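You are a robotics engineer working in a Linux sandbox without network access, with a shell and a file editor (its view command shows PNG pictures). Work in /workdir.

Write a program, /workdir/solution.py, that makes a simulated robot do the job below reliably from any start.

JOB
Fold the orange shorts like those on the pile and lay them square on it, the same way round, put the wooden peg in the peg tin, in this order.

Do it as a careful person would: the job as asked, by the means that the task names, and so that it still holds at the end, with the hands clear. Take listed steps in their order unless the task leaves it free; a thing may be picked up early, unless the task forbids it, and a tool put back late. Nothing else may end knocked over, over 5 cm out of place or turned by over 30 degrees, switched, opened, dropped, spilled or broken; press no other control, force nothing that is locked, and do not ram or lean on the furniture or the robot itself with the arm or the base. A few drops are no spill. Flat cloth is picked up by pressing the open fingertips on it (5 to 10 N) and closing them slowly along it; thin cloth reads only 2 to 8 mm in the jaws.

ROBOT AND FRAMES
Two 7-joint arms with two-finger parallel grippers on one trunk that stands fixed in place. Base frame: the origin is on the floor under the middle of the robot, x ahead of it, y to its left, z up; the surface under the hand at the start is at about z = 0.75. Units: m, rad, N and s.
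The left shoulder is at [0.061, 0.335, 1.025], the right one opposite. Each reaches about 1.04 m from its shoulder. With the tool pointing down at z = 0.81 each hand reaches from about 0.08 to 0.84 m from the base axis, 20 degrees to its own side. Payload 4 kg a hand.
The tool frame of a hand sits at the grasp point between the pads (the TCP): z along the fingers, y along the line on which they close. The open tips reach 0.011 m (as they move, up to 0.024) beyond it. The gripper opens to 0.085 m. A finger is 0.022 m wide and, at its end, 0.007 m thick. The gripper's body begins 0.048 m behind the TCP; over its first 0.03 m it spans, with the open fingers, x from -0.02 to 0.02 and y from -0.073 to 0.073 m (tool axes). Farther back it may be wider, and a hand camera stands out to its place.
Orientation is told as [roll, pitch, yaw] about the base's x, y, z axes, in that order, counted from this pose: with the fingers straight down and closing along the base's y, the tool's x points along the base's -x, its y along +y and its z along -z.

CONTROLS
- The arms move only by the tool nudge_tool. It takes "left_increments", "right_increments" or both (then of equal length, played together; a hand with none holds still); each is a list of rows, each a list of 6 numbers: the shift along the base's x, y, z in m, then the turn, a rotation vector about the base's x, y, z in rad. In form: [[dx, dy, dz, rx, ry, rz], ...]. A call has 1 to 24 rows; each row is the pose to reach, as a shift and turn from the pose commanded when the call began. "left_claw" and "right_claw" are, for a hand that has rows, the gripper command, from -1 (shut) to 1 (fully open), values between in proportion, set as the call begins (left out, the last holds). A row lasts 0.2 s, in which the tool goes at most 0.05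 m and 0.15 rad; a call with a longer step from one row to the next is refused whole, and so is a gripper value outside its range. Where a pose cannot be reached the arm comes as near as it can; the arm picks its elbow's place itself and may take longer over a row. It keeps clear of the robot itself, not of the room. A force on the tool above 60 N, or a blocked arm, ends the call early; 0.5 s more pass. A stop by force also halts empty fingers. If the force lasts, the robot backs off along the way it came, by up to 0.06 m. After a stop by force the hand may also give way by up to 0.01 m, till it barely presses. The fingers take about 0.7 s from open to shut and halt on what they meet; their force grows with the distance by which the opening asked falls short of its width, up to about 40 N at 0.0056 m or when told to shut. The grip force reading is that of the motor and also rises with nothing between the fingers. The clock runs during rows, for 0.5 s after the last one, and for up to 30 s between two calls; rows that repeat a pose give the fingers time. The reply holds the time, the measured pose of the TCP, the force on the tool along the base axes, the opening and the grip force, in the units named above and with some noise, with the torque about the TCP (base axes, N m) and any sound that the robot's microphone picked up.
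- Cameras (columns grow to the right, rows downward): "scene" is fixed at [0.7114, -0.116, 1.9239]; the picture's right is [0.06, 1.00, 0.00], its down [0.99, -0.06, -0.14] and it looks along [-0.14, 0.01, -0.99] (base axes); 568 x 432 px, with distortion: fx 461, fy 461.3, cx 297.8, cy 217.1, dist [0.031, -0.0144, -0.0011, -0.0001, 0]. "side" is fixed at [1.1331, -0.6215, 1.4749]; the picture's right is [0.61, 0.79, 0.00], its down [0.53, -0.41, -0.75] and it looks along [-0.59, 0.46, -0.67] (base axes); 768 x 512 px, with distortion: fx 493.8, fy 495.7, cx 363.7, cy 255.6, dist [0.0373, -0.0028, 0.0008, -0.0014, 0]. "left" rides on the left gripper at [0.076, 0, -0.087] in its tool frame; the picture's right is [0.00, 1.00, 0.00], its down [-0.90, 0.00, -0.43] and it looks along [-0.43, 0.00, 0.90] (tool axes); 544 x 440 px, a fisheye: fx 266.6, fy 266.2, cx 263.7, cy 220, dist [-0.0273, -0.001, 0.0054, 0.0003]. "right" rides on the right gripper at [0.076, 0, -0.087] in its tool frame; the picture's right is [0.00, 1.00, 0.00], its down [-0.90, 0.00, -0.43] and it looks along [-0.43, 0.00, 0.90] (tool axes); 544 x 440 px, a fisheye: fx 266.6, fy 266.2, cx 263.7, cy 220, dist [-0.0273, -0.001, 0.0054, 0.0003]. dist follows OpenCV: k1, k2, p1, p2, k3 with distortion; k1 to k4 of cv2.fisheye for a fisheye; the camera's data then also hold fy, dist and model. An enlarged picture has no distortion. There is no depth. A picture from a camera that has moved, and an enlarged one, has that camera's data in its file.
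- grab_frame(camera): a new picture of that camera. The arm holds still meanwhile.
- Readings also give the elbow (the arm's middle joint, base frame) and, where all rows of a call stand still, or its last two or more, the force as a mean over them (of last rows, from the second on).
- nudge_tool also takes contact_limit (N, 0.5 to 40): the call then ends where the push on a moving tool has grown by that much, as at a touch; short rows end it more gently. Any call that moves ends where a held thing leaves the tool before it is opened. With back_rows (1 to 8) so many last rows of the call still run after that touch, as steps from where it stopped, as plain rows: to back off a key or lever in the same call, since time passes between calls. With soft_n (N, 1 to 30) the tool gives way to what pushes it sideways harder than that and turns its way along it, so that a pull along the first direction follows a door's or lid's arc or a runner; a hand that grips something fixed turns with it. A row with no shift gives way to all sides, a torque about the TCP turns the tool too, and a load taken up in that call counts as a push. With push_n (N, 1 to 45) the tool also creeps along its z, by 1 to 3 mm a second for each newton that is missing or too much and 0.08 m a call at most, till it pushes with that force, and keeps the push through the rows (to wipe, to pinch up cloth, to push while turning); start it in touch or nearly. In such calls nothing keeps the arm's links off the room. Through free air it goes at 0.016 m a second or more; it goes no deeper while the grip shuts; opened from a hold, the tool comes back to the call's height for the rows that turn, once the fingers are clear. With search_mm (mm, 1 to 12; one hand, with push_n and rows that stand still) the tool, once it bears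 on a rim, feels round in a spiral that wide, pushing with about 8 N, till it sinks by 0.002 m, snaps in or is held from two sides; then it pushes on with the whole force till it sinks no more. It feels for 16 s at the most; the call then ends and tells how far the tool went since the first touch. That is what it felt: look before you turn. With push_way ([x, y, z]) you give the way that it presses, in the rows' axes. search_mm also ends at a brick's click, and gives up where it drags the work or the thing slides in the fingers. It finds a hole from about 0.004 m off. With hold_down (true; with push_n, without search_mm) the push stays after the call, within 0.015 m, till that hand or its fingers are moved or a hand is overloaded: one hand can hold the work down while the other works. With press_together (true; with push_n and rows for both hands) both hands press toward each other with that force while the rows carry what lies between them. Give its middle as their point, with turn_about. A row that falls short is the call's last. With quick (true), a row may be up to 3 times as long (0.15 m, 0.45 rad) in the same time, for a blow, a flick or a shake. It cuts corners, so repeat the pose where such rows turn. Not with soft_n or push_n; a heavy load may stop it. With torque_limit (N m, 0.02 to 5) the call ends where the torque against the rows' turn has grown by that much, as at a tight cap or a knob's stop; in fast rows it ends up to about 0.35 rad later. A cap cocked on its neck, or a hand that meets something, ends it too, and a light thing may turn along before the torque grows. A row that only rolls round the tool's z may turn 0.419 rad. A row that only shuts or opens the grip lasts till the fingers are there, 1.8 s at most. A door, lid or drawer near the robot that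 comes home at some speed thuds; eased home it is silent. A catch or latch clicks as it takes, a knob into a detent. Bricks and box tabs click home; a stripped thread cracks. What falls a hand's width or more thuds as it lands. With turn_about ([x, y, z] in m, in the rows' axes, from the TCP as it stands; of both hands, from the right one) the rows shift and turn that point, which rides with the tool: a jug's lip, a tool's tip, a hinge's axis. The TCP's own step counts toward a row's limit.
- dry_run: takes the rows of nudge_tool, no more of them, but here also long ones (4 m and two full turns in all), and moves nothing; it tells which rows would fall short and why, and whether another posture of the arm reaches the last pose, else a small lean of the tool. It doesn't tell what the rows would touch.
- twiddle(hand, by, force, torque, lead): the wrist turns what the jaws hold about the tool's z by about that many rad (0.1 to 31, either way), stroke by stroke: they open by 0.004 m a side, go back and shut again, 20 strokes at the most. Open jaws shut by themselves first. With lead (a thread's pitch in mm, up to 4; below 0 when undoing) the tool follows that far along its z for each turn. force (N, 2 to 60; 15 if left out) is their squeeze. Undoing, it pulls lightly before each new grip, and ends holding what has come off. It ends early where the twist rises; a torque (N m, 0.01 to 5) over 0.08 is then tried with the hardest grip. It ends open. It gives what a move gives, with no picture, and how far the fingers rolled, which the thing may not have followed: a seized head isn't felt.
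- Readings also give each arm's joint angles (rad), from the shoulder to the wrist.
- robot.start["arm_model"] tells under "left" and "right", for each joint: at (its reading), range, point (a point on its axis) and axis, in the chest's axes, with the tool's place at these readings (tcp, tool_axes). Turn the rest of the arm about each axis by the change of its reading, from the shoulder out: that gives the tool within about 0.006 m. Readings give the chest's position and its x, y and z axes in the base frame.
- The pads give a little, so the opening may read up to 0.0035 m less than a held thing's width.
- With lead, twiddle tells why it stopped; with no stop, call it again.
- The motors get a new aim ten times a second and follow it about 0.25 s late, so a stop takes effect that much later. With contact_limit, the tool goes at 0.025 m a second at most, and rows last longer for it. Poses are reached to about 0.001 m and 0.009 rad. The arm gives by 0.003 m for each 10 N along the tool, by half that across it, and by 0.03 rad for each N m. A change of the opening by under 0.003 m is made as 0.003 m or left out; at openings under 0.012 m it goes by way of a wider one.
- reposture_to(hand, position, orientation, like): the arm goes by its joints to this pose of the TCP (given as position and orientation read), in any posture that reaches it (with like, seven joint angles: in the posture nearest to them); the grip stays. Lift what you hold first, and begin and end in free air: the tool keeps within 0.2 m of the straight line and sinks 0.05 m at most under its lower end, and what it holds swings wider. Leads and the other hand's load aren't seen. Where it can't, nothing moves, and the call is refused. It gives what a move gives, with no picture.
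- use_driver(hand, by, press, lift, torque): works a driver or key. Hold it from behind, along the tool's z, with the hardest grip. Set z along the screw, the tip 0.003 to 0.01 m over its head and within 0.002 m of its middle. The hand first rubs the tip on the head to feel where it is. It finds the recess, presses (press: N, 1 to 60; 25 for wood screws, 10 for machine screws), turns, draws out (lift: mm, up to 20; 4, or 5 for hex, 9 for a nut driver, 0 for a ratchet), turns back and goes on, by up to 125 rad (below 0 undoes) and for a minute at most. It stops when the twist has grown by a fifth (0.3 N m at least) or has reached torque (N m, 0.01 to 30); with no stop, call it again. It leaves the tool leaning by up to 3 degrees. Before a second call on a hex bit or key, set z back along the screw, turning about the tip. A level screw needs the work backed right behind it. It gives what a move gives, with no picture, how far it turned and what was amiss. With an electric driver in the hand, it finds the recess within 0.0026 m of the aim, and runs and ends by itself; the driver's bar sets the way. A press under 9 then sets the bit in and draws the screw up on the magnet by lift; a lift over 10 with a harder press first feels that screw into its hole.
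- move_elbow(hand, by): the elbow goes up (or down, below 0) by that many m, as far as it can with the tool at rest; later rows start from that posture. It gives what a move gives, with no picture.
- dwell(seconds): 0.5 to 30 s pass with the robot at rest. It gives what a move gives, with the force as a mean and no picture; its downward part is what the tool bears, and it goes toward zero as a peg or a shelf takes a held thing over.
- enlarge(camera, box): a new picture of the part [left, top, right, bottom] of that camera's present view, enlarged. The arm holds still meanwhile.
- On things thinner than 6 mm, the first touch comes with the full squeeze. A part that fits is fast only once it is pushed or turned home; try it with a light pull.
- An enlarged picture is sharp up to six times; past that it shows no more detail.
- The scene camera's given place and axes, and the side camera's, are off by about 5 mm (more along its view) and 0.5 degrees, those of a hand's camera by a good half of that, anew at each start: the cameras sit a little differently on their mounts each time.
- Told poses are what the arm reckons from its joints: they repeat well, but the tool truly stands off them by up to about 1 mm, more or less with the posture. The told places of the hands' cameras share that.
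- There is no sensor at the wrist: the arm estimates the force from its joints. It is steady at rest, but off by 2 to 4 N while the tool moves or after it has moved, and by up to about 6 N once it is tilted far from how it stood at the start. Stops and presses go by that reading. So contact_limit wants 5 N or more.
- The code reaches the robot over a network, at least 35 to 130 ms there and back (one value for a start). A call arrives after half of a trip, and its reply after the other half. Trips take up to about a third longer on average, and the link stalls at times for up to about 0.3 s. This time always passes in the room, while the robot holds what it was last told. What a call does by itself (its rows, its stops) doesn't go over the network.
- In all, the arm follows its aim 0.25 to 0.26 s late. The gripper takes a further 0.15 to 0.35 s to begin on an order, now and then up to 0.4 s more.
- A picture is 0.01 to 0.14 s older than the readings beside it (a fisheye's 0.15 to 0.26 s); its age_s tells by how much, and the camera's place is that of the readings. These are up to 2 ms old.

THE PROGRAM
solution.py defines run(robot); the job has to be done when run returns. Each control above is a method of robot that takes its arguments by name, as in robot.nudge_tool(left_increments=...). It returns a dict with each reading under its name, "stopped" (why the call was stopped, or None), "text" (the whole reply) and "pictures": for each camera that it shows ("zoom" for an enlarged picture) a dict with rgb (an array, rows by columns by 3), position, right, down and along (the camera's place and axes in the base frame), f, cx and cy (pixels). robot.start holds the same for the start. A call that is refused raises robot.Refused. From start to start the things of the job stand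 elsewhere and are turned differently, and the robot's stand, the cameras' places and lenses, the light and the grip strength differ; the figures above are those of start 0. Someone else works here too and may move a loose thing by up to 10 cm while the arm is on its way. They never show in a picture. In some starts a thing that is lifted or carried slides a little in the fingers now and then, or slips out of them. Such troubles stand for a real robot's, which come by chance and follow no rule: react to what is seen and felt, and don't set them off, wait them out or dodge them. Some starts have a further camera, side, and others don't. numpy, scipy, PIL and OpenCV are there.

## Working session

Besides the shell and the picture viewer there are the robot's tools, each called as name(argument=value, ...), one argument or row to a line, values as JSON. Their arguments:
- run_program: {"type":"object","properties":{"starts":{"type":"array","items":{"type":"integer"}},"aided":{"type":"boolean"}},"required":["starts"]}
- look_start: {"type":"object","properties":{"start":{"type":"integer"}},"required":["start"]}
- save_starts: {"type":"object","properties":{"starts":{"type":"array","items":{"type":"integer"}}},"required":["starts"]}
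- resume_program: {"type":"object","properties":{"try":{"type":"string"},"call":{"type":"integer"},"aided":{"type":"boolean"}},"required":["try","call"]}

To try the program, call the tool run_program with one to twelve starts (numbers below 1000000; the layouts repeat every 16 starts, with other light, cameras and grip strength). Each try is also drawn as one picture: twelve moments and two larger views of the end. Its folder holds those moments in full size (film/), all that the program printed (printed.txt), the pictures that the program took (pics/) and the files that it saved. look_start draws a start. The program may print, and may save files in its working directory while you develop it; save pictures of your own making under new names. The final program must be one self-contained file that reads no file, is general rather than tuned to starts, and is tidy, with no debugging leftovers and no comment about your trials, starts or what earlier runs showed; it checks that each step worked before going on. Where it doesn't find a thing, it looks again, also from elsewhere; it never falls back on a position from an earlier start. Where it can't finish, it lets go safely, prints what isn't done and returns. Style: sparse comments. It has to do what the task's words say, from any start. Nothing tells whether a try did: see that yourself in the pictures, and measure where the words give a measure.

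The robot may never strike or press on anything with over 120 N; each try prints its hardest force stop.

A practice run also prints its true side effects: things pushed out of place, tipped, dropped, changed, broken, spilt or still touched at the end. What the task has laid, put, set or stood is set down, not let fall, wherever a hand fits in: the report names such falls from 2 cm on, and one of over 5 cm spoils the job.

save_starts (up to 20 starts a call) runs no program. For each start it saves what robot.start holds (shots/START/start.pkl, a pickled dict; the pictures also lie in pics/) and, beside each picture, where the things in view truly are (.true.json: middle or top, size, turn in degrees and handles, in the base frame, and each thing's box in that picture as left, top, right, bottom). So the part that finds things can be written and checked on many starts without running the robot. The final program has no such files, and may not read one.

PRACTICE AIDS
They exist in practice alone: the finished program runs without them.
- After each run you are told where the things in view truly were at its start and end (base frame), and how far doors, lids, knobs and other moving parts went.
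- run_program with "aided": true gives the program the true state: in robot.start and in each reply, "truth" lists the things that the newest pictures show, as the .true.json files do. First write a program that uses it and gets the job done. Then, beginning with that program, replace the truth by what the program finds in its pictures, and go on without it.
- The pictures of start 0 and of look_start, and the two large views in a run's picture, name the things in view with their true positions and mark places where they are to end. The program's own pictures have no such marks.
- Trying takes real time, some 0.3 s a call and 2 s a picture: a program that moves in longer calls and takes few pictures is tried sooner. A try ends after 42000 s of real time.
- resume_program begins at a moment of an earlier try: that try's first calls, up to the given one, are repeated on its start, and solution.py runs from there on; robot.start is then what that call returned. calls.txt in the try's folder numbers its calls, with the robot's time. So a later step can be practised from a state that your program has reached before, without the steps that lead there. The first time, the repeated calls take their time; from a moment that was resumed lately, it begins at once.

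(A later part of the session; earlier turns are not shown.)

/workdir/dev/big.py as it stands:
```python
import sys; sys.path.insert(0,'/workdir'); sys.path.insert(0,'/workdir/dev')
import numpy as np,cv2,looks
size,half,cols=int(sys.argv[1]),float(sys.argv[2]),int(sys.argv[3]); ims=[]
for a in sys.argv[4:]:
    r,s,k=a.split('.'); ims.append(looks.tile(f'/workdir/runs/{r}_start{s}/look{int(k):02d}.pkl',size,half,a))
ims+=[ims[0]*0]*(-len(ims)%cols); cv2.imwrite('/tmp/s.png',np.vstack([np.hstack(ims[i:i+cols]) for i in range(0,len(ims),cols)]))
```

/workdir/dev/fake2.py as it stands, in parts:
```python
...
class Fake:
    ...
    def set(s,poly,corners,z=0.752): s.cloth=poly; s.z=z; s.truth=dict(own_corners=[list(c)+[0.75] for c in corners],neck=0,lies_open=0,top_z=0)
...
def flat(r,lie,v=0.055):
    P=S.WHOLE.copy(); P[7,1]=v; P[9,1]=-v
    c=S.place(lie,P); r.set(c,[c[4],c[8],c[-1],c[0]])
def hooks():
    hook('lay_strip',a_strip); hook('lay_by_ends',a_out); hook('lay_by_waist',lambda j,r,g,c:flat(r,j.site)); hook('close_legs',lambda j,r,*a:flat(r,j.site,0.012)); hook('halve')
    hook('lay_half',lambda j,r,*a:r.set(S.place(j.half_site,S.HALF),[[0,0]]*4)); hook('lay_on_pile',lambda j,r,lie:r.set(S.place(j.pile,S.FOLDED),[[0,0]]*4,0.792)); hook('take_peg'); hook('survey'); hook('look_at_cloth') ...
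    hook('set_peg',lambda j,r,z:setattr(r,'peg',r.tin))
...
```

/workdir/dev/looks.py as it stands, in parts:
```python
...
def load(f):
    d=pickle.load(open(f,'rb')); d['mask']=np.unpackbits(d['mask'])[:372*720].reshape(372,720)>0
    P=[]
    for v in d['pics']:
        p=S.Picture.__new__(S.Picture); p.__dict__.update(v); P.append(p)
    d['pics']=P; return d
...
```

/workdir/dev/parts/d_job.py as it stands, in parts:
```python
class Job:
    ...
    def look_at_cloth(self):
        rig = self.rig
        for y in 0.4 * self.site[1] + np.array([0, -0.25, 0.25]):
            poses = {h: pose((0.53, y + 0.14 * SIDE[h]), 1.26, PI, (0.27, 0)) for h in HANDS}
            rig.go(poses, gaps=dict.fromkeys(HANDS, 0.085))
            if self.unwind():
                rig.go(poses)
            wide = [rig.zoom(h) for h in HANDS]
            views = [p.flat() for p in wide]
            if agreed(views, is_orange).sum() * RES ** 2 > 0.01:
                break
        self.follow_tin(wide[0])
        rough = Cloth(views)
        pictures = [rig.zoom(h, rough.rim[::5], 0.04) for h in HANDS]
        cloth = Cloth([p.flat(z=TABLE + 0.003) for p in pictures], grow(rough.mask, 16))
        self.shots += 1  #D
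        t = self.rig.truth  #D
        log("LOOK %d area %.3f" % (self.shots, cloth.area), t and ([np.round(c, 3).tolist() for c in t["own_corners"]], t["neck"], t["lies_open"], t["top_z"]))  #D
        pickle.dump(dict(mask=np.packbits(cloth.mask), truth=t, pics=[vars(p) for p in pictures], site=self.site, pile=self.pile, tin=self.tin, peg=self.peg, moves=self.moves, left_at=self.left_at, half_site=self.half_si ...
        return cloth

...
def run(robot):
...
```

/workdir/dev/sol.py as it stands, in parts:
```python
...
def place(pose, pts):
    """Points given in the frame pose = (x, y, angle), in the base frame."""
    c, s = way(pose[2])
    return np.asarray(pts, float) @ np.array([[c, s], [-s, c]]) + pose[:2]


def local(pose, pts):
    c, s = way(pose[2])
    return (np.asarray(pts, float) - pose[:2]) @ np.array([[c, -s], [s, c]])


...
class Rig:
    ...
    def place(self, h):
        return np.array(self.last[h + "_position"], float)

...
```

```bash
cd /workdir && cat > dev/fake3.py <<'EOF'
import sys,os,time,importlib; sys.path.insert(0,'/workdir/dev')
import fake2 as F, sol as S, numpy as np
E=importlib.import_module(sys.argv[1]); F.hooks()
def hk(name,after=None):
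    if name not in vars(E.Exp): return
    f=getattr(E.Exp,name)
    def g(self,*a,**k):
        self.rig.robot.what=name; out=f(self,*a,**k)
        if after: after(self,self.rig.robot,*a)
        return out
    setattr(E.Exp,name,g)
hk('close_legs',lambda j,r,*a:F.flat(r,j.site,0.008)); hk('probe'); hk('halve'); hk('lay_on_pile')
hk('lay_half',lambda j,r,*a:r.set(S.place(j.half_site,S.HALF*[1,1+0.25*(j.k%2)]),[[0,0]]*4))
for i in map(int,sys.argv[2:]):
    d=f'/tmp/fk/start{i}'; os.makedirs(d,exist_ok=True); os.chdir(d); open('log.txt','w')
    r=F.Fake(i%16); r.mirror=i%2; E.run(r)
    L=open('log.txt').read().split('\n')
    print(i,' | '.join(l[:44] if l.startswith(('TROUBLE')) else l.split()[1] for l in L if l.startswith(('TEST','TROUBLE','ACT'))))
    for x in r.tight: print('    ',x)
EOF
(python3 dev/fake3.py exp1 14 17 20 > /tmp/a.txt 2>&1 &  python3 dev/fake3.py exp1 15 22 25 > /tmp/b.txt 2>&1; wait); cat /tmp/a.txt /tmp/b.txt
```

```text
14 strip | strip | ends | ends | waist | test | 01_hem_40_11 | test | 02_hem_80_11 | waist | test | 03_hem_40_6 | test | 04_hem_40_11 | test | 05_str0_70_9 | waist | wipe | halve | pile
17 strip | strip | ends | ends | waist | test | 01_hem_80_6 | test | 02_hem_40_11 | waist | test | 03_hem_80_11 | test | 04_hem_80_6 | test | 05_str1_70_9 | waist | wipe | halve | test | 07_four_80_11 | test | 08_four_40_6
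20 strip | strip | ends | ends | waist | test | 01_hem_40_6 | test | 02_hem_80_6 | waist | test | 03_hem_40_11 | test | 04_hem_40_6 | test | 05_str0_70_9 | waist | wipe | halve | pile
15 strip | strip | ends | ends | waist | test | 01_hem_80_11 | test | 02_hem_40_6 | waist | test | 03_hem_80_6 | test | 04_hem_80_11 | test | 05_str1_70_9 | waist | wipe | halve | test | 07_four_80_6 | test | 08_four_40_11
22 strip | strip | ends | ends | waist | test | 01_hem_40_11 | test | 02_hem_80_11 | waist | test | 03_hem_40_6 | test | 04_hem_40_11 | test | 05_str0_70_9 | waist | wipe | halve | pile
25 strip | strip | ends | ends | waist | test | 01_hem_80_6 | test | 02_hem_40_11 | waist | test | 03_hem_80_11 | test | 04_hem_80_6 | test | 05_str1_70_9 | waist | wipe | halve | test | 07_four_80_11 | test | 08_four_40_6
```

```bash
cd /workdir && printf "import sys\nsys.path.insert(0,'/workdir/dev')\nfrom exp1 import run\n" > solution.py
```

```text
(no output)
```

run_program(
  starts=[12,14,15,16,17,18,20,21,22,24,25,26],
  aided=true,
)

```text
start 12: the program ran to its end; ended at 421 s after 247 calls; force stops 0; side effects: none; picture: runs/016_start12/film.png
truly, at the start (base frame, m): orange walking shorts middle [0.797, -0.472, 0.778], its own corners (two of the hem, then the upper outer ends) [[0.832, -0.498, 0.751], [0.832, -0.405, 0.751], [0.847, -0.392, 0.794], [0.859, -0.52, 0.76]], the middle of its top edge [0.813, -0.39, 0.801], 22% lying open; wooden peg middle [0.495, 0.282, 0.755], turned -28.0 degrees; peg tin top [0.353, 0.233, 0.754], turned -104.0 degrees; peg tin middle [0.353, 0.233, 0.765], turned -104.0 degrees; folded shorts middle [0.483, -0.467, 0.774], turned -89.0 degrees; folded shorts middle [0.464, -0.481, 0.758], turned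 -92.0 degrees
truly, at the end (base frame, m): orange walking shorts middle [0.482, -0.443, 0.794], its own corners (two of the hem, then the upper outer ends) [[0.558, -0.59, 0.795], [0.54, -0.593, 0.791], [0.626, -0.489, 0.808], [0.637, -0.473, 0.797]], the middle of its top edge [0.632, -0.318, 0.801], 29% lying open; wooden peg middle [0.495, 0.282, 0.755], turned -28.0 degrees; peg tin top [0.353, 0.233, 0.754], turned -104.0 degrees; folded shorts middle [0.483, -0.467, 0.774], turned -89.0 degrees; folded shorts middle [0.464, -0.481, 0.758], turned -92.0 degrees

start 14: the program ran to its end; ended at 432 s after 246 calls; force stops 0; side effects: none; picture: runs/016_start14/film.png
truly, at the start (base frame, m): orange walking shorts middle [0.759, -0.374, 0.778], its own corners (two of the hem, then the upper outer ends) [[0.796, -0.397, 0.751], [0.789, -0.304, 0.751], [0.803, -0.291, 0.794], [0.824, -0.418, 0.76]], the middle of its top edge [0.769, -0.291, 0.801], 22% lying open; wooden peg middle [0.491, 0.356, 0.755], turned -163.0 degrees; peg tin top [0.312, 0.376, 0.754], turned -109.0 degrees; folded shorts middle [0.431, -0.447, 0.774], turned -88.0 degrees; folded shorts middle [0.412, -0.461, 0.758], turned -91.0 degrees; peg tin middle [0.312, 0.376, 0.765], turned -109.0 degrees
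truly, at the end (base frame, m): orange walking shorts middle [0.426, -0.426, 0.792], its own corners (two of the hem, then the upper outer ends) [[0.504, -0.578, 0.793], [0.481, -0.585, 0.785], [0.57, -0.455, 0.817], [0.573, -0.456, 0.807]], the middle of its top edge [0.564, -0.286, 0.787], 30% lying open; wooden peg middle [0.491, 0.356, 0.755], turned -163.0 degrees; peg tin top [0.312, 0.376, 0.754], turned -109.0 degrees; folded shorts middle [0.431, -0.447, 0.774], turned -88.0 degrees; folded shorts middle [0.412, -0.461, 0.758], turned -91.0 degrees; peg tin middle [0.312, 0.376, 0.765], turned -109.0 degrees

start 15: the program ran to its end; ended at 424 s after 248 calls; force stops 0; side effects: none; picture: runs/016_start15/film.png
truly, at the start (base frame, m): orange walking shorts middle [0.735, -0.488, 0.778], its own corners (two of the hem, then the upper outer ends) [[0.772, -0.511, 0.751], [0.765, -0.418, 0.751], [0.779, -0.405, 0.794], [0.8, -0.532, 0.76]], the middle of its top edge [0.745, -0.405, 0.801], 22% lying open; wooden peg middle [0.507, 0.272, 0.755], turned 44.0 degrees; peg tin top [0.335, 0.301, 0.754], turned -85.0 degrees; folded shorts middle [0.437, -0.475, 0.774], turned -88.0 degrees; peg tin middle [0.335, 0.301, 0.765], turned -85.0 degrees; folded shorts middle [0.418, -0.489, 0.758], turned -91.0 degrees
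truly, at the end (base frame, m): orange walking shorts middle [0.429, -0.454, 0.793], its own corners (two of the hem, then the upper outer ends) [[0.498, -0.61, 0.793], [0.492, -0.611, 0.784], [0.565, -0.494, 0.826], [0.575, -0.478, 0.808]], the middle of its top edge [0.569, -0.313, 0.799], 29% lying open; wooden peg middle [0.507, 0.272, 0.755], turned 44.0 degrees; peg tin top [0.335, 0.301, 0.754], turned -85.0 degrees; folded shorts middle [0.436, -0.475, 0.774], turned -89.0 degrees; folded shorts middle [0.418, -0.489, 0.758], turned -91.0 degrees

start 16: the program ran to its end; ended at 416 s after 242 calls; force stops 0; side effects: none; picture: runs/016_start16/film.png
truly, at the start (base frame, m): orange walking shorts middle [0.82, -0.479, 0.778], its own corners (two of the hem, then the upper outer ends) [[0.859, -0.497, 0.751], [0.842, -0.406, 0.751], [0.854, -0.391, 0.794], [0.89, -0.514, 0.76]], the middle of its top edge [0.82, -0.395, 0.801], 22% lying open; wooden peg middle [0.573, 0.29, 0.755], turned 28.0 degrees; peg tin top [0.43, 0.338, 0.754], turned 90.0 degrees; folded shorts middle [0.483, -0.472, 0.774], turned -93.0 degrees; folded shorts middle [0.463, -0.481, 0.758], turned -95.0 degrees; peg tin middle [0.43, 0.338, 0.765], turned 90.0 degrees
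truly, at the end (base frame, m): orange walking shorts middle [0.481, -0.445, 0.792], its own corners (two of the hem, then the upper outer ends) [[0.545, -0.595, 0.8], [0.527, -0.6, 0.783], [0.626, -0.506, 0.807], [0.632, -0.461, 0.8]], the middle of its top edge [0.632, -0.324, 0.798], 31% lying open; wooden peg middle [0.573, 0.29, 0.755], turned 28.0 degrees; peg tin top [0.43, 0.338, 0.754], turned 90.0 degrees; folded shorts middle [0.483, -0.472, 0.774], turned -93.0 degrees; folded shorts middle [0.463, -0.481, 0.758], turned -95.0 degrees; peg tin middle [0.43, 0.338, 0.765], turned 90.0 degrees

start 17: the program ran to its end; ended at 437 s after 259 calls; force stops 0; side effects: none; picture: runs/016_start17/film.png
truly, at the start (base frame, m): orange walking shorts middle [0.473, 0.053, 0.782], its own corners (two of the hem, then the upper outer ends) [[0.418, 0.074, 0.751], [0.435, -0.055, 0.751], [0.553, -0.067, 0.752], [0.569, 0.084, 0.753]], the middle of its top edge [0.498, -0.024, 0.752], 18% lying open; wooden peg middle [0.506, 0.394, 0.755], turned 15.0 degrees; peg tin top [0.344, 0.449, 0.754], turned -73.0 degrees; peg tin middle [0.344, 0.449, 0.765], turned -73.0 degrees
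truly, at the end (base frame, m): orange walking shorts middle [0.473, -0.324, 0.794], its own corners (two of the hem, then the upper outer ends) [[0.597, -0.428, 0.795], [0.581, -0.433, 0.783], [0.626, -0.315, 0.82], [0.6, -0.289, 0.807]], the middle of its top edge [0.548, -0.159, 0.81], 29% lying open; wooden peg middle [0.502, 0.401, 0.755], turned 11.0 degrees; peg tin top [0.344, 0.449, 0.754], turned -73.0 degrees; folded shorts middle [0.492, -0.346, 0.774], turned -70.0 degrees; peg tin middle [0.344, 0.449, 0.765], turned -73.0 degrees; folded shorts middle [0.473, -0.352, 0.758], turned -73.0 degrees

start 18: the program ran to its end; ended at 421 s after 246 calls; force stops 0; side effects: none; picture: runs/016_start18/film.png
truly, at the start (base frame, m): orange walking shorts middle [0.754, -0.431, 0.778], its own corners (two of the hem, then the upper outer ends) [[0.79, -0.455, 0.751], [0.785, -0.362, 0.751], [0.8, -0.349, 0.794], [0.818, -0.476, 0.76]], the middle of its top edge [0.766, -0.349, 0.801], 22% lying open; wooden peg middle [0.521, 0.345, 0.755], turned -44.0 degrees; peg tin top [0.323, 0.295, 0.754], turned -57.0 degrees; peg tin middle [0.323, 0.295, 0.765], turned -57.0 degrees; folded shorts middle [0.422, -0.451, 0.774], turned -89.0 degrees; folded shorts middle [0.404, -0.466, 0.758], turned -91.0 degrees
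truly, at the end (base frame, m): orange walking shorts middle [0.416, -0.436, 0.792], its own corners (two of the hem, then the upper outer ends) [[0.498, -0.584, 0.792], [0.469, -0.599, 0.784], [0.555, -0.464, 0.822], [0.555, -0.47, 0.812]], the middle of its top edge [0.558, -0.299, 0.787], 30% lying open; wooden peg middle [0.521, 0.345, 0.755], turned -44.0 degrees; peg tin top [0.323, 0.295, 0.754], turned -57.0 degrees; folded shorts middle [0.422, -0.451, 0.774], turned -89.0 degrees; folded shorts middle [0.404, -0.466, 0.758], turned -91.0 degrees

start 20: the program ran to its end; ended at 480 s after 281 calls; force stops 0; side effects: none; picture: runs/016_start20/film.png
truly, at the start (base frame, m): orange walking shorts middle [0.537, 0.026, 0.782], its own corners (two of the hem, then the upper outer ends) [[0.592, 0.006, 0.751], [0.575, 0.135, 0.751], [0.457, 0.147, 0.752], [0.441, -0.004, 0.753]], the middle of its top edge [0.512, 0.103, 0.752], 18% lying open; wooden peg middle [0.572, 0.423, 0.755], turned -163.0 degrees; peg tin top [0.39, 0.439, 0.754], turned -64.0 degrees; peg tin middle [0.39, 0.439, 0.765], turned -64.0 degrees; folded shorts middle [0.535, -0.295, 0.774], turned -91.0 degrees; folded shorts middle [0.515, -0.308, 0.758], turned -93.0 degrees
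truly, at the end (base frame, m): orange walking shorts middle [0.527, -0.276, 0.792], its own corners (two of the hem, then the upper outer ends) [[0.612, -0.424, 0.792], [0.585, -0.428, 0.783], [0.663, -0.314, 0.808], [0.678, -0.333, 0.807]], the middle of its top edge [0.673, -0.147, 0.787], 30% lying open; wooden peg middle [0.566, 0.431, 0.755], turned -152.0 degrees; peg tin top [0.39, 0.439, 0.754], turned -64.0 degrees; peg tin middle [0.39, 0.439, 0.765], turned -64.0 degrees; folded shorts middle [0.535, -0.295, 0.774], turned -90.0 degrees; folded shorts middle [0.515, -0.308, 0.758], turned -93.0 degrees

start 21: the program ran to its end; ended at 458 s after 268 calls; force stops 0; side effects: none; picture: runs/016_start21/film.png
truly, at the start (base frame, m): orange walking shorts middle [0.757, -0.33, 0.778], its own corners (two of the hem, then the upper outer ends) [[0.79, -0.357, 0.751], [0.794, -0.264, 0.751], [0.81, -0.252, 0.794], [0.816, -0.381, 0.76]], the middle of its top edge [0.776, -0.249, 0.801], 22% lying open; wooden peg middle [0.541, 0.503, 0.755], turned -130.0 degrees; peg tin top [0.299, 0.424, 0.754], turned -113.0 degrees; peg tin middle [0.299, 0.424, 0.765], turned -113.0 degrees; folded shorts middle [0.428, -0.333, 0.774], turned -91.0 degrees; folded shorts middle [0.409, -0.345, 0.758], turned -94.0 degrees
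truly, at the end (base frame, m): orange walking shorts middle [0.416, -0.313, 0.793], its own corners (two of the hem, then the upper outer ends) [[0.478, -0.469, 0.794], [0.438, -0.426, 0.785], [0.556, -0.361, 0.81], [0.568, -0.366, 0.793]], the middle of its top edge [0.57, -0.19, 0.785], 30% lying open; wooden peg middle [0.541, 0.503, 0.755], turned -130.0 degrees; peg tin top [0.299, 0.424, 0.754], turned -113.0 degrees; folded shorts middle [0.428, -0.333, 0.774], turned -91.0 degrees; folded shorts middle [0.409, -0.345, 0.758], turned -94.0 degrees; peg tin middle [0.299, 0.424, 0.765], turned -113.0 degrees

start 22: the program ran to its end; ended at 455 s after 257 calls; force stops 0; side effects: none; picture: runs/016_start22/film.png
truly, at the start (base frame, m): orange walking shorts middle [0.537, -0.124, 0.782], its own corners (two of the hem, then the upper outer ends) [[0.592, -0.144, 0.751], [0.575, -0.015, 0.751], [0.457, -0.003, 0.752], [0.441, -0.154, 0.753]], the middle of its top edge [0.512, -0.047, 0.752], 18% lying open; wooden peg middle [0.587, 0.269, 0.755], turned -84.0 degrees; peg tin top [0.45, 0.227, 0.754], turned -80.0 degrees; peg tin middle [0.45, 0.227, 0.765], turned -80.0 degrees
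truly, at the end (base frame, m): orange walking shorts middle [0.524, -0.488, 0.796], its own corners (two of the hem, then the upper outer ends) [[0.645, -0.608, 0.794], [0.596, -0.598, 0.791], [0.664, -0.472, 0.825], [0.679, -0.462, 0.802]], the middle of its top edge [0.628, -0.326, 0.798], 29% lying open; wooden peg middle [0.587, 0.269, 0.755], turned -84.0 degrees; peg tin top [0.45, 0.227, 0.754], turned -80.0 degrees; folded shorts middle [0.535, -0.498, 0.774], turned -71.0 degrees; folded shorts middle [0.517, -0.504, 0.758], turned -74.0 degrees

start 24: the program ran to its end; ended at 435 s after 261 calls; force stops 0; side effects: none; picture: runs/016_start24/film.png
truly, at the start (base frame, m): orange walking shorts middle [0.473, -0.047, 0.782], its own corners (two of the hem, then the upper outer ends) [[0.418, -0.026, 0.751], [0.435, -0.155, 0.751], [0.553, -0.167, 0.752], [0.569, -0.016, 0.753]], the middle of its top edge [0.498, -0.124, 0.752], 18% lying open; wooden peg middle [0.449, 0.346, 0.755], turned -137.0 degrees; peg tin top [0.337, 0.234, 0.754], turned -95.0 degrees; peg tin middle [0.337, 0.234, 0.765], turned -95.0 degrees; folded shorts middle [0.527, -0.39, 0.774], turned -87.0 degrees; folded shorts middle [0.51, -0.403, 0.758], turned -89.0 degrees
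truly, at the end (base frame, m): orange walking shorts middle [0.523, -0.369, 0.793], its own corners (two of the hem, then the upper outer ends) [[0.601, -0.522, 0.781], [0.582, -0.516, 0.783], [0.659, -0.416, 0.817], [0.684, -0.384, 0.8]], the middle of its top edge [0.661, -0.234, 0.8], 30% lying open; wooden peg middle [0.449, 0.346, 0.755], turned -137.0 degrees; peg tin top [0.337, 0.234, 0.754], turned -95.0 degrees; folded shorts middle [0.526, -0.39, 0.774], turned -87.0 degrees; folded shorts middle [0.51, -0.403, 0.758], turned -89.0 degrees

start 25: the program ran to its end; ended at 437 s after 257 calls; force stops 0; side effects: none; picture: runs/016_start25/film.png
truly, at the start (base frame, m): orange walking shorts middle [0.473, 0.003, 0.782], its own corners (two of the hem, then the upper outer ends) [[0.418, 0.024, 0.751], [0.435, -0.105, 0.751], [0.553, -0.117, 0.752], [0.569, 0.034, 0.753]], the middle of its top edge [0.498, -0.074, 0.752], 18% lying open; wooden peg middle [0.519, 0.359, 0.755], turned 131.0 degrees; peg tin top [0.301, 0.343, 0.754], turned -91.0 degrees; peg tin middle [0.301, 0.343, 0.765], turned -91.0 degrees
truly, at the end (base frame, m): orange walking shorts middle [0.497, -0.395, 0.792], its own corners (two of the hem, then the upper outer ends) [[0.603, -0.518, 0.787], [0.587, -0.533, 0.784], [0.649, -0.413, 0.814], [0.645, -0.401, 0.805]], the middle of its top edge [0.614, -0.232, 0.797], 30% lying open; wooden peg middle [0.519, 0.359, 0.755], turned 131.0 degrees; peg tin top [0.301, 0.343, 0.754], turned -91.0 degrees; folded shorts middle [0.507, -0.411, 0.774], turned -77.0 degrees; folded shorts middle [0.493, -0.42, 0.758], turned -79.0 degrees; peg tin middle [0.301, 0.343, 0.765], turned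 -91.0 degrees

start 26: the program ran to its end; ended at 588 s after 316 calls; force stops 0; side effects: none; picture: runs/016_start26/film.png
truly, at the start (base frame, m): orange walking shorts middle [0.487, -0.124, 0.782], its own corners (two of the hem, then the upper outer ends) [[0.542, -0.144, 0.751], [0.525, -0.015, 0.751], [0.407, -0.003, 0.752], [0.391, -0.154, 0.753]], the middle of its top edge [0.462, -0.047, 0.752], 18% lying open; wooden peg middle [0.481, 0.279, 0.755], turned 61.0 degrees; peg tin top [0.346, 0.193, 0.754], turned -119.0 degrees; peg tin middle [0.346, 0.193, 0.765], turned -119.0 degrees
truly, at the end (base frame, m): orange walking shorts middle [0.459, -0.493, 0.794], its own corners (two of the hem, then the upper outer ends) [[0.479, -0.65, 0.783], [0.495, -0.663, 0.787], [0.61, -0.569, 0.8], [0.591, -0.554, 0.798]], the middle of its top edge [0.631, -0.393, 0.812], 30% lying open; wooden peg middle [0.481, 0.279, 0.755], turned 61.0 degrees; peg tin top [0.346, 0.193, 0.754], turned -119.0 degrees; folded shorts middle [0.46, -0.512, 0.774], turned -101.0 degrees; folded shorts middle [0.455, -0.491, 0.758], turned -109.0 degrees
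```

```bash
cd /workdir && for k in 12 14 15 16 17 18 20 21 22 24 25 26; do echo "=== $k: $(grep '^ACT' runs/016_start$k/log.txt | awk '{printf "%s ",$2}')"; grep '^TEST' runs/016_start$k/log.txt | awk '{printf "%s %s %s | ",$2,$3,$4}'; echo; grep '^TROUBLE' runs/016_start$k/log.txt; awk '/^ACT (halve|pile)/{f=1} /^LOOK/{f=0} f' runs/016_start$k/log.txt | awk '/^ACT/{printf "%s: ",$2} /^  at u/{printf "u%s w%s ",$3,$7} /^HELD/{g=1} /^ACT/{g=0} /^  n/&&g{for(i=1;i<=NF;i++) if($i ~ /^w[0-9]/ && substr($i,2)+0<30){printf "%s", (++c%2? substr($i,2) "/" : substr($i,2) " ")}} /^HELD/{printf "%s/%s | ",$2,$3}'; echo; grep '^HALF' runs/016_start$k/log.txt | tail -1; grep '^LOOK [0-9]* pile' runs/016_start$k/log.txt | cut -c1-75; done
```

```text
=== 12: strip strip ends waist test test waist test test test waist wipe halve pile 
01_hem_40_6 3.5>3.5 3.1>3.1 | 02_hem_80_6 5.9>4.3 3.9>3.9 | 03_hem_40_11 3.9>3.9 3.1>3.1 | 04_hem_40_6 2.7>2.7 3.5>3.5 | 05_str0_70_9 3.9>3.9 6.2>5.1 | 
TROUBLE a hand fell short
halve: u0.405 w0.010 6.6/3.9 | 6.2/3.5 5.1/3.5 5.1/3.5 5.1/3.5 pile: 9.0/10.1 | 8.2/9.0 8.2/9.0 8.2/9.0 7.4/9.0 
HALF [ 0.624  0.283 -2.106] misfit 0.13 short 0.010 out 0.020 off [-0.019  0.017]
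LOOK 15 pile [0.006 0.004 0.016] misfit 0.21 short 0.014 out 0.024 {'name':
=== 14: strip strip ends waist test test waist test test test waist wipe halve pile 
01_hem_40_11 7.2>4.8 4.5>4.5 | 02_hem_80_11 7.2>5.1 3.9>3.9 | 03_hem_40_6 6.3>3.3 2.7>2.7 | 04_hem_40_11 3.6>3.3 4.8>4.5 | 05_str0_70_9 7.5>7.2 3.9>3.9 | 
TROUBLE a hand fell short
halve: u0.405 w0.006 7.2/3.6 | 6.9/3.6 6.3/3.6 6.0/3.6 6.0/3.6 pile: 7.5/7.5 | 7.5/7.2 7.2/7.2 7.2/7.2 7.2/6.9 
HALF [ 0.621  0.278 -2.107] misfit 0.11 short 0.010 out 0.020 off [-0.013  0.016]
LOOK 15 pile [-0.003 -0.004  0.044] misfit 0.20 short 0.012 out 0.016 {'nam
=== 15: strip strip ends waist test test waist test test test waist wipe halve pile 
01_hem_80_11 7.2>5.6 4.4>4.4 | 02_hem_40_6 4.4>4.0 4.4>2.4 | 03_hem_80_6 6.0>5.6 5.6>4.8 | 04_hem_80_11 4.8>4.4 4.8>4.4 | 05_str1_70_9 6.8>6.4 11.2>10.8 | 
TROUBLE a hand fell short
halve: u0.375 w0.012 6.4/4.0 | 5.6/4.0 5.6/4.0 5.6/4.0 5.6/4.0 pile: 8.0/10.8 | 7.2/7.2 7.2/7.2 7.2/6.8 7.2/6.8 
HALF [ 0.621  0.253 -2.122] misfit 0.10 short 0.008 out 0.018 off [-0.018  0.014]
LOOK 15 pile [ 0.    -0.001  0.023] misfit 0.12 short 0.015 out 0.009 {'nam
=== 16: strip strip ends waist test test waist test test test waist wipe halve pile 
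01_hem_40_6 3.7>2.8 4.0>3.7 | 02_hem_80_6 4.0>4.0 4.3>4.0 | 03_hem_40_11 4.0>4.0 4.7>4.7 | 04_hem_40_6 4.0>3.7 4.3>4.0 | 05_str0_70_9 8.4>8.1 4.0>4.0 | 
halve: u0.405 w0.004 7.1/7.1 | 6.8/4.0 6.8/4.0 4.7/4.0 4.7/4.0 pile: 8.4/9.9 | 7.7/8.1 7.1/8.1 7.1/8.1 6.8/7.7 
HALF [ 0.644  0.259 -2.113] misfit 0.20 short 0.010 out 0.028 off [-0.014  0.026]
LOOK 15 pile [-0.004  0.002  0.054] misfit 0.22 short 0.013 out 0.024 {'nam
=== 17: strip strip ends ends waist test test waist test test test waist wipe halve pile 
01_hem_80_6 8.8>8.5 3.6>3.6 | 02_hem_40_11 5.9>4.9 4.0>3.2 | 03_hem_80_11 5.9>5.2 2.9>2.9 | 04_hem_80_6 4.9>4.9 4.0>3.6 | 05_str1_70_9 10.1>10.1 6.8>6.5 | 
halve: u0.375 w0.006 6.8/4.0 | 6.5/4.0 5.9/4.0 5.2/4.0 5.2/4.0 pile: 9.2/10.4 | 7.9/10.1 7.9/9.5 7.9/9.5 7.6/9.2 
HALF [ 0.609  0.419 -2.149] misfit 0.18 short 0.017 out 0.014 off [-0.02   0.016]
LOOK 16 pile [-0.013 -0.004  0.088] misfit 0.13 short 0.024 out 0.019 {'nam
=== 18: strip strip ends waist test test waist test test test waist wipe halve pile 
01_hem_40_11 4.4>4.4 3.7>3.7 | 02_hem_80_11 7.6>4.8 6.9>4.8 | 03_hem_40_6 6.9>6.0 3.7>3.7 | 04_hem_40_11 3.7>3.2 8.0>3.9 | 05_str0_70_9 11.5>11.5 11.5>3.9 | 
TROUBLE a hand fell short
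halve: u0.405 w0.008 7.1/3.9 | 6.4/3.9 6.4/3.9 6.0/3.9 5.5/3.9 pile: 10.8/8.5 | 9.7/7.6 9.7/7.6 9.2/7.6 8.7/7.6 
HALF [ 0.624  0.271 -2.105] misfit 0.16 short 0.017 out 0.017 off [-0.021  0.015]
LOOK 15 pile [-0.003 -0.011  0.056] misfit 0.13 short 0.013 out 0.011 {'nam
=== 20: strip strip ends ends waist test test waist test test test waist wipe waist wipe halve pile 
01_hem_40_6 4.3>4.3 4.0>4.0 | 02_hem_80_6 6.0>5.6 6.5>4.3 | 03_hem_40_11 4.0>4.0 7.9>7.2 | 04_hem_40_6 4.3>4.3 6.7>3.6 | 05_str0_70_9 10.0>9.6 6.5>6.0 | 
halve: u0.405 w0.004 6.5/4.0 | 5.3/4.0 5.3/4.0 5.3/4.0 5.3/4.0 pile: 10.3/10.8 | 6.7/10.0 6.7/10.0 6.7/10.0 6.7/9.6 
HALF [ 0.665  0.429 -2.321] misfit 0.15 short 0.008 out 0.015 off [-0.016  0.013]
LOOK 18 pile [ 0.001 -0.005  0.024] misfit 0.25 short 0.016 out 0.019 {'nam
=== 21: strip strip ends waist test test waist test test test waist wipe waist wipe halve pile 
01_hem_80_6 8.8>8.4 6.0>6.0 | 02_hem_40_11 6.4>3.6 4.0>3.6 | 03_hem_80_11 8.0>4.8 5.6>5.2 | 04_hem_80_6 4.4>4.4 4.4>4.4 | 05_str1_70_9 6.4>6.0 7.6>6.0 | 
halve: u0.375 w0.006 6.4/5.6 | 5.6/5.6 5.6/5.6 5.2/5.6 5.2/5.6 pile: 9.2/10.0 | 9.2/7.6 8.8/8.0 8.8/8.0 8.4/8.0 
HALF [ 0.614  0.392 -2.134] misfit 0.17 short 0.010 out 0.013 off [-0.025  0.02 ]
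LOOK 17 pile [-0.004 -0.002  0.012] misfit 0.17 short 0.005 out 0.014 {'nam
=== 22: strip strip ends ends waist test test waist test test test waist wipe halve pile 
01_hem_40_11 4.8>2.0 4.4>4.4 | 02_hem_80_11 9.2>8.8 10.3>10.3 | 03_hem_40_6 6.4>4.4 9.9>9.7 | 04_hem_40_11 4.0>3.5 7.7>4.0 | 05_str0_70_9 11.2>10.8 9.2>5.5 | 
halve: u0.405 w0.020 7.3/5.3 | 5.9/4.4 5.9/4.4 5.9/4.4 5.5/4.4 pile: 7.7/9.2 | 6.4/7.9 6.4/7.9 5.9/7.9 5.9/7.7 
HALF [ 0.669  0.254 -2.103] misfit 0.27 short 0.031 out 0.014 off [-0.02   0.016]
LOOK 16 pile [ 0.006 -0.002 -0.006] misfit 0.34 short 0.032 out 0.020 {'nam
=== 24: strip strip ends ends waist test test waist test test test waist wipe halve pile 
01_hem_40_6 3.3>3.3 3.7>3.7 | 02_hem_80_6 4.4>4.4 4.4>4.1 | 03_hem_40_11 3.7>3.7 4.1>4.1 | 04_hem_40_6 4.8>4.1 4.8>4.4 | 05_str0_70_9 5.6>5.2 12.6>11.8 | 
TROUBLE a hand fell short
halve: u0.405 w0.010 8.1/4.1 | 7.8/4.1 7.8/4.1 7.8/4.1 7.0/4.1 pile: 8.9/8.9 | 8.5/8.1 8.1/8.1 7.8/7.8 7.8/7.0 
HALF [ 0.628  0.351 -2.142] misfit 0.21 short 0.017 out 0.017 off [-0.015  0.024]
LOOK 16 pile [-0.012 -0.014  0.09 ] misfit 0.30 short 0.021 out 0.027 {'nam
=== 25: strip strip ends ends waist test test waist test test test waist wipe halve pile 
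01_hem_80_6 8.4>7.6 5.1>4.9 | 02_hem_40_11 3.5>3.5 4.1>3.5 | 03_hem_80_11 5.9>5.9 4.3>4.3 | 04_hem_80_6 4.1>4.1 6.5>5.1 | 05_str1_70_9 4.9>4.9 11.1>9.7 | 
halve: u0.375 w0.008 6.7/4.1 | 6.5/3.5 5.1/3.5 5.1/3.5 5.1/3.5 pile: 7.6/10.0 | 7.3/8.1 6.7/8.1 6.7/7.6 6.7/7.6 
HALF [ 0.622  0.354 -2.147] misfit 0.10 short 0.009 out 0.017 off [-0.014  0.017]
LOOK 16 pile [ 0.001 -0.003  0.021] misfit 0.20 short 0.008 out 0.016 {'nam
=== 26: strip strip ends ends ends strip ends ends waist test test waist test test test waist wipe halve pile 
01_hem_40_11 9.2>8.8 7.6>7.2 | 02_hem_80_11 7.9>4.9 5.9>4.3 | 03_hem_40_6 4.0>4.0 7.2>6.8 | 04_hem_40_11 7.6>4.3 7.2>4.3 | 05_str0_70_9 12.8>12.1 5.6>5.2 | 
halve: u0.405 w0.006 7.2/6.5 | 5.9/5.2 5.6/5.2 5.9/4.9 5.6/4.9 pile: 7.6/12.8 | 6.5/11.2 6.5/9.5 6.5/7.9 5.9/7.6 
HALF [ 0.627  0.213 -2.128] misfit 0.11 short 0.007 out 0.011 off [-0.011  0.024]
LOOK 20 pile [-0.004 -0.007  0.033] misfit 0.20 short 0.007 out 0.027 {'nam
```

```bash
cd /workdir && cat > dev/piles.py <<'EOF'
import sys,glob; sys.path.insert(0,'/workdir/dev')
import numpy as np,cv2,looks,sol as S
# piles.py size cols run.start[.look] ...   packet in the pile's frame
size,cols=int(sys.argv[1]),int(sys.argv[2]); ims=[]; half=0.2
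for a in sys.argv[3:]:
    w=a.split('.'); fs=sorted(glob.glob(f'/workdir/runs/{w[0]}_start{w[1]}/look*.pkl'))
    fs=[fs[int(w[2])-1]] if len(w)>2 else fs
    for f in fs:
        d=looks.load(f)
        if 'site' in d: continue
        c=np.array([0.135,-0.15]); res=2*half/size
        uv=c+np.stack(np.meshgrid((np.arange(size)-size/2)*res,(np.arange(size)-size/2)*res,indexing='ij'),-1)
        im=np.ascontiguousarray(d['pics'][0].flat(S.place(d['pile'],uv),S.PILE_TOP+0.012)[0][...,::-1])
        px=lambda q:(int((q[1]-c[1])/res+size/2),int((q[0]-c[0])/res+size/2))
        cv2.polylines(im,[np.array([px(q) for q in S.FOLDED])],True,(255,255,255),1)
        t=d['truth']; txt=f"{w[1]}.{f[-6:-4]}"
        if t:
            for n,q in zip('HhwWn',t['own_corners']+[t['neck']]): q=px(S.local(d['pile'],q[:2])); cv2.circle(im,q,2,(255,255,255),-1); cv2.putText(im,n,q,0,0.4,(0,0,0),1)
            txt+=' top %.3f open %.2f'%(t['top_z'],t['lies_open'])
        cv2.putText(im,txt,(2,12),0,0.45,(0,0,0),3); cv2.putText(im,txt,(2,12),0,0.45,(255,255,0),1); ims.append(im)
ims+=[ims[0]*0]*(-len(ims)%cols); cv2.imwrite('/tmp/p.png',np.vstack([np.hstack(ims[i:i+cols]) for i in range(0,len(ims),cols)]))
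EOF
python3 dev/piles.py 400 4 $(for k in 12 14 15 16 17 18 20 21 22 24 25 26; do echo 016.$k; done); python3 dev/big.py 400 0.3 4 $(for k in 12 14 15 16 17 18 20 21 22 24 25 26; do n=$(ls runs/016_start$k/look*.pkl | wc -l); echo 016.$k.$((n-1)); done)
```

```text
(no output)
```

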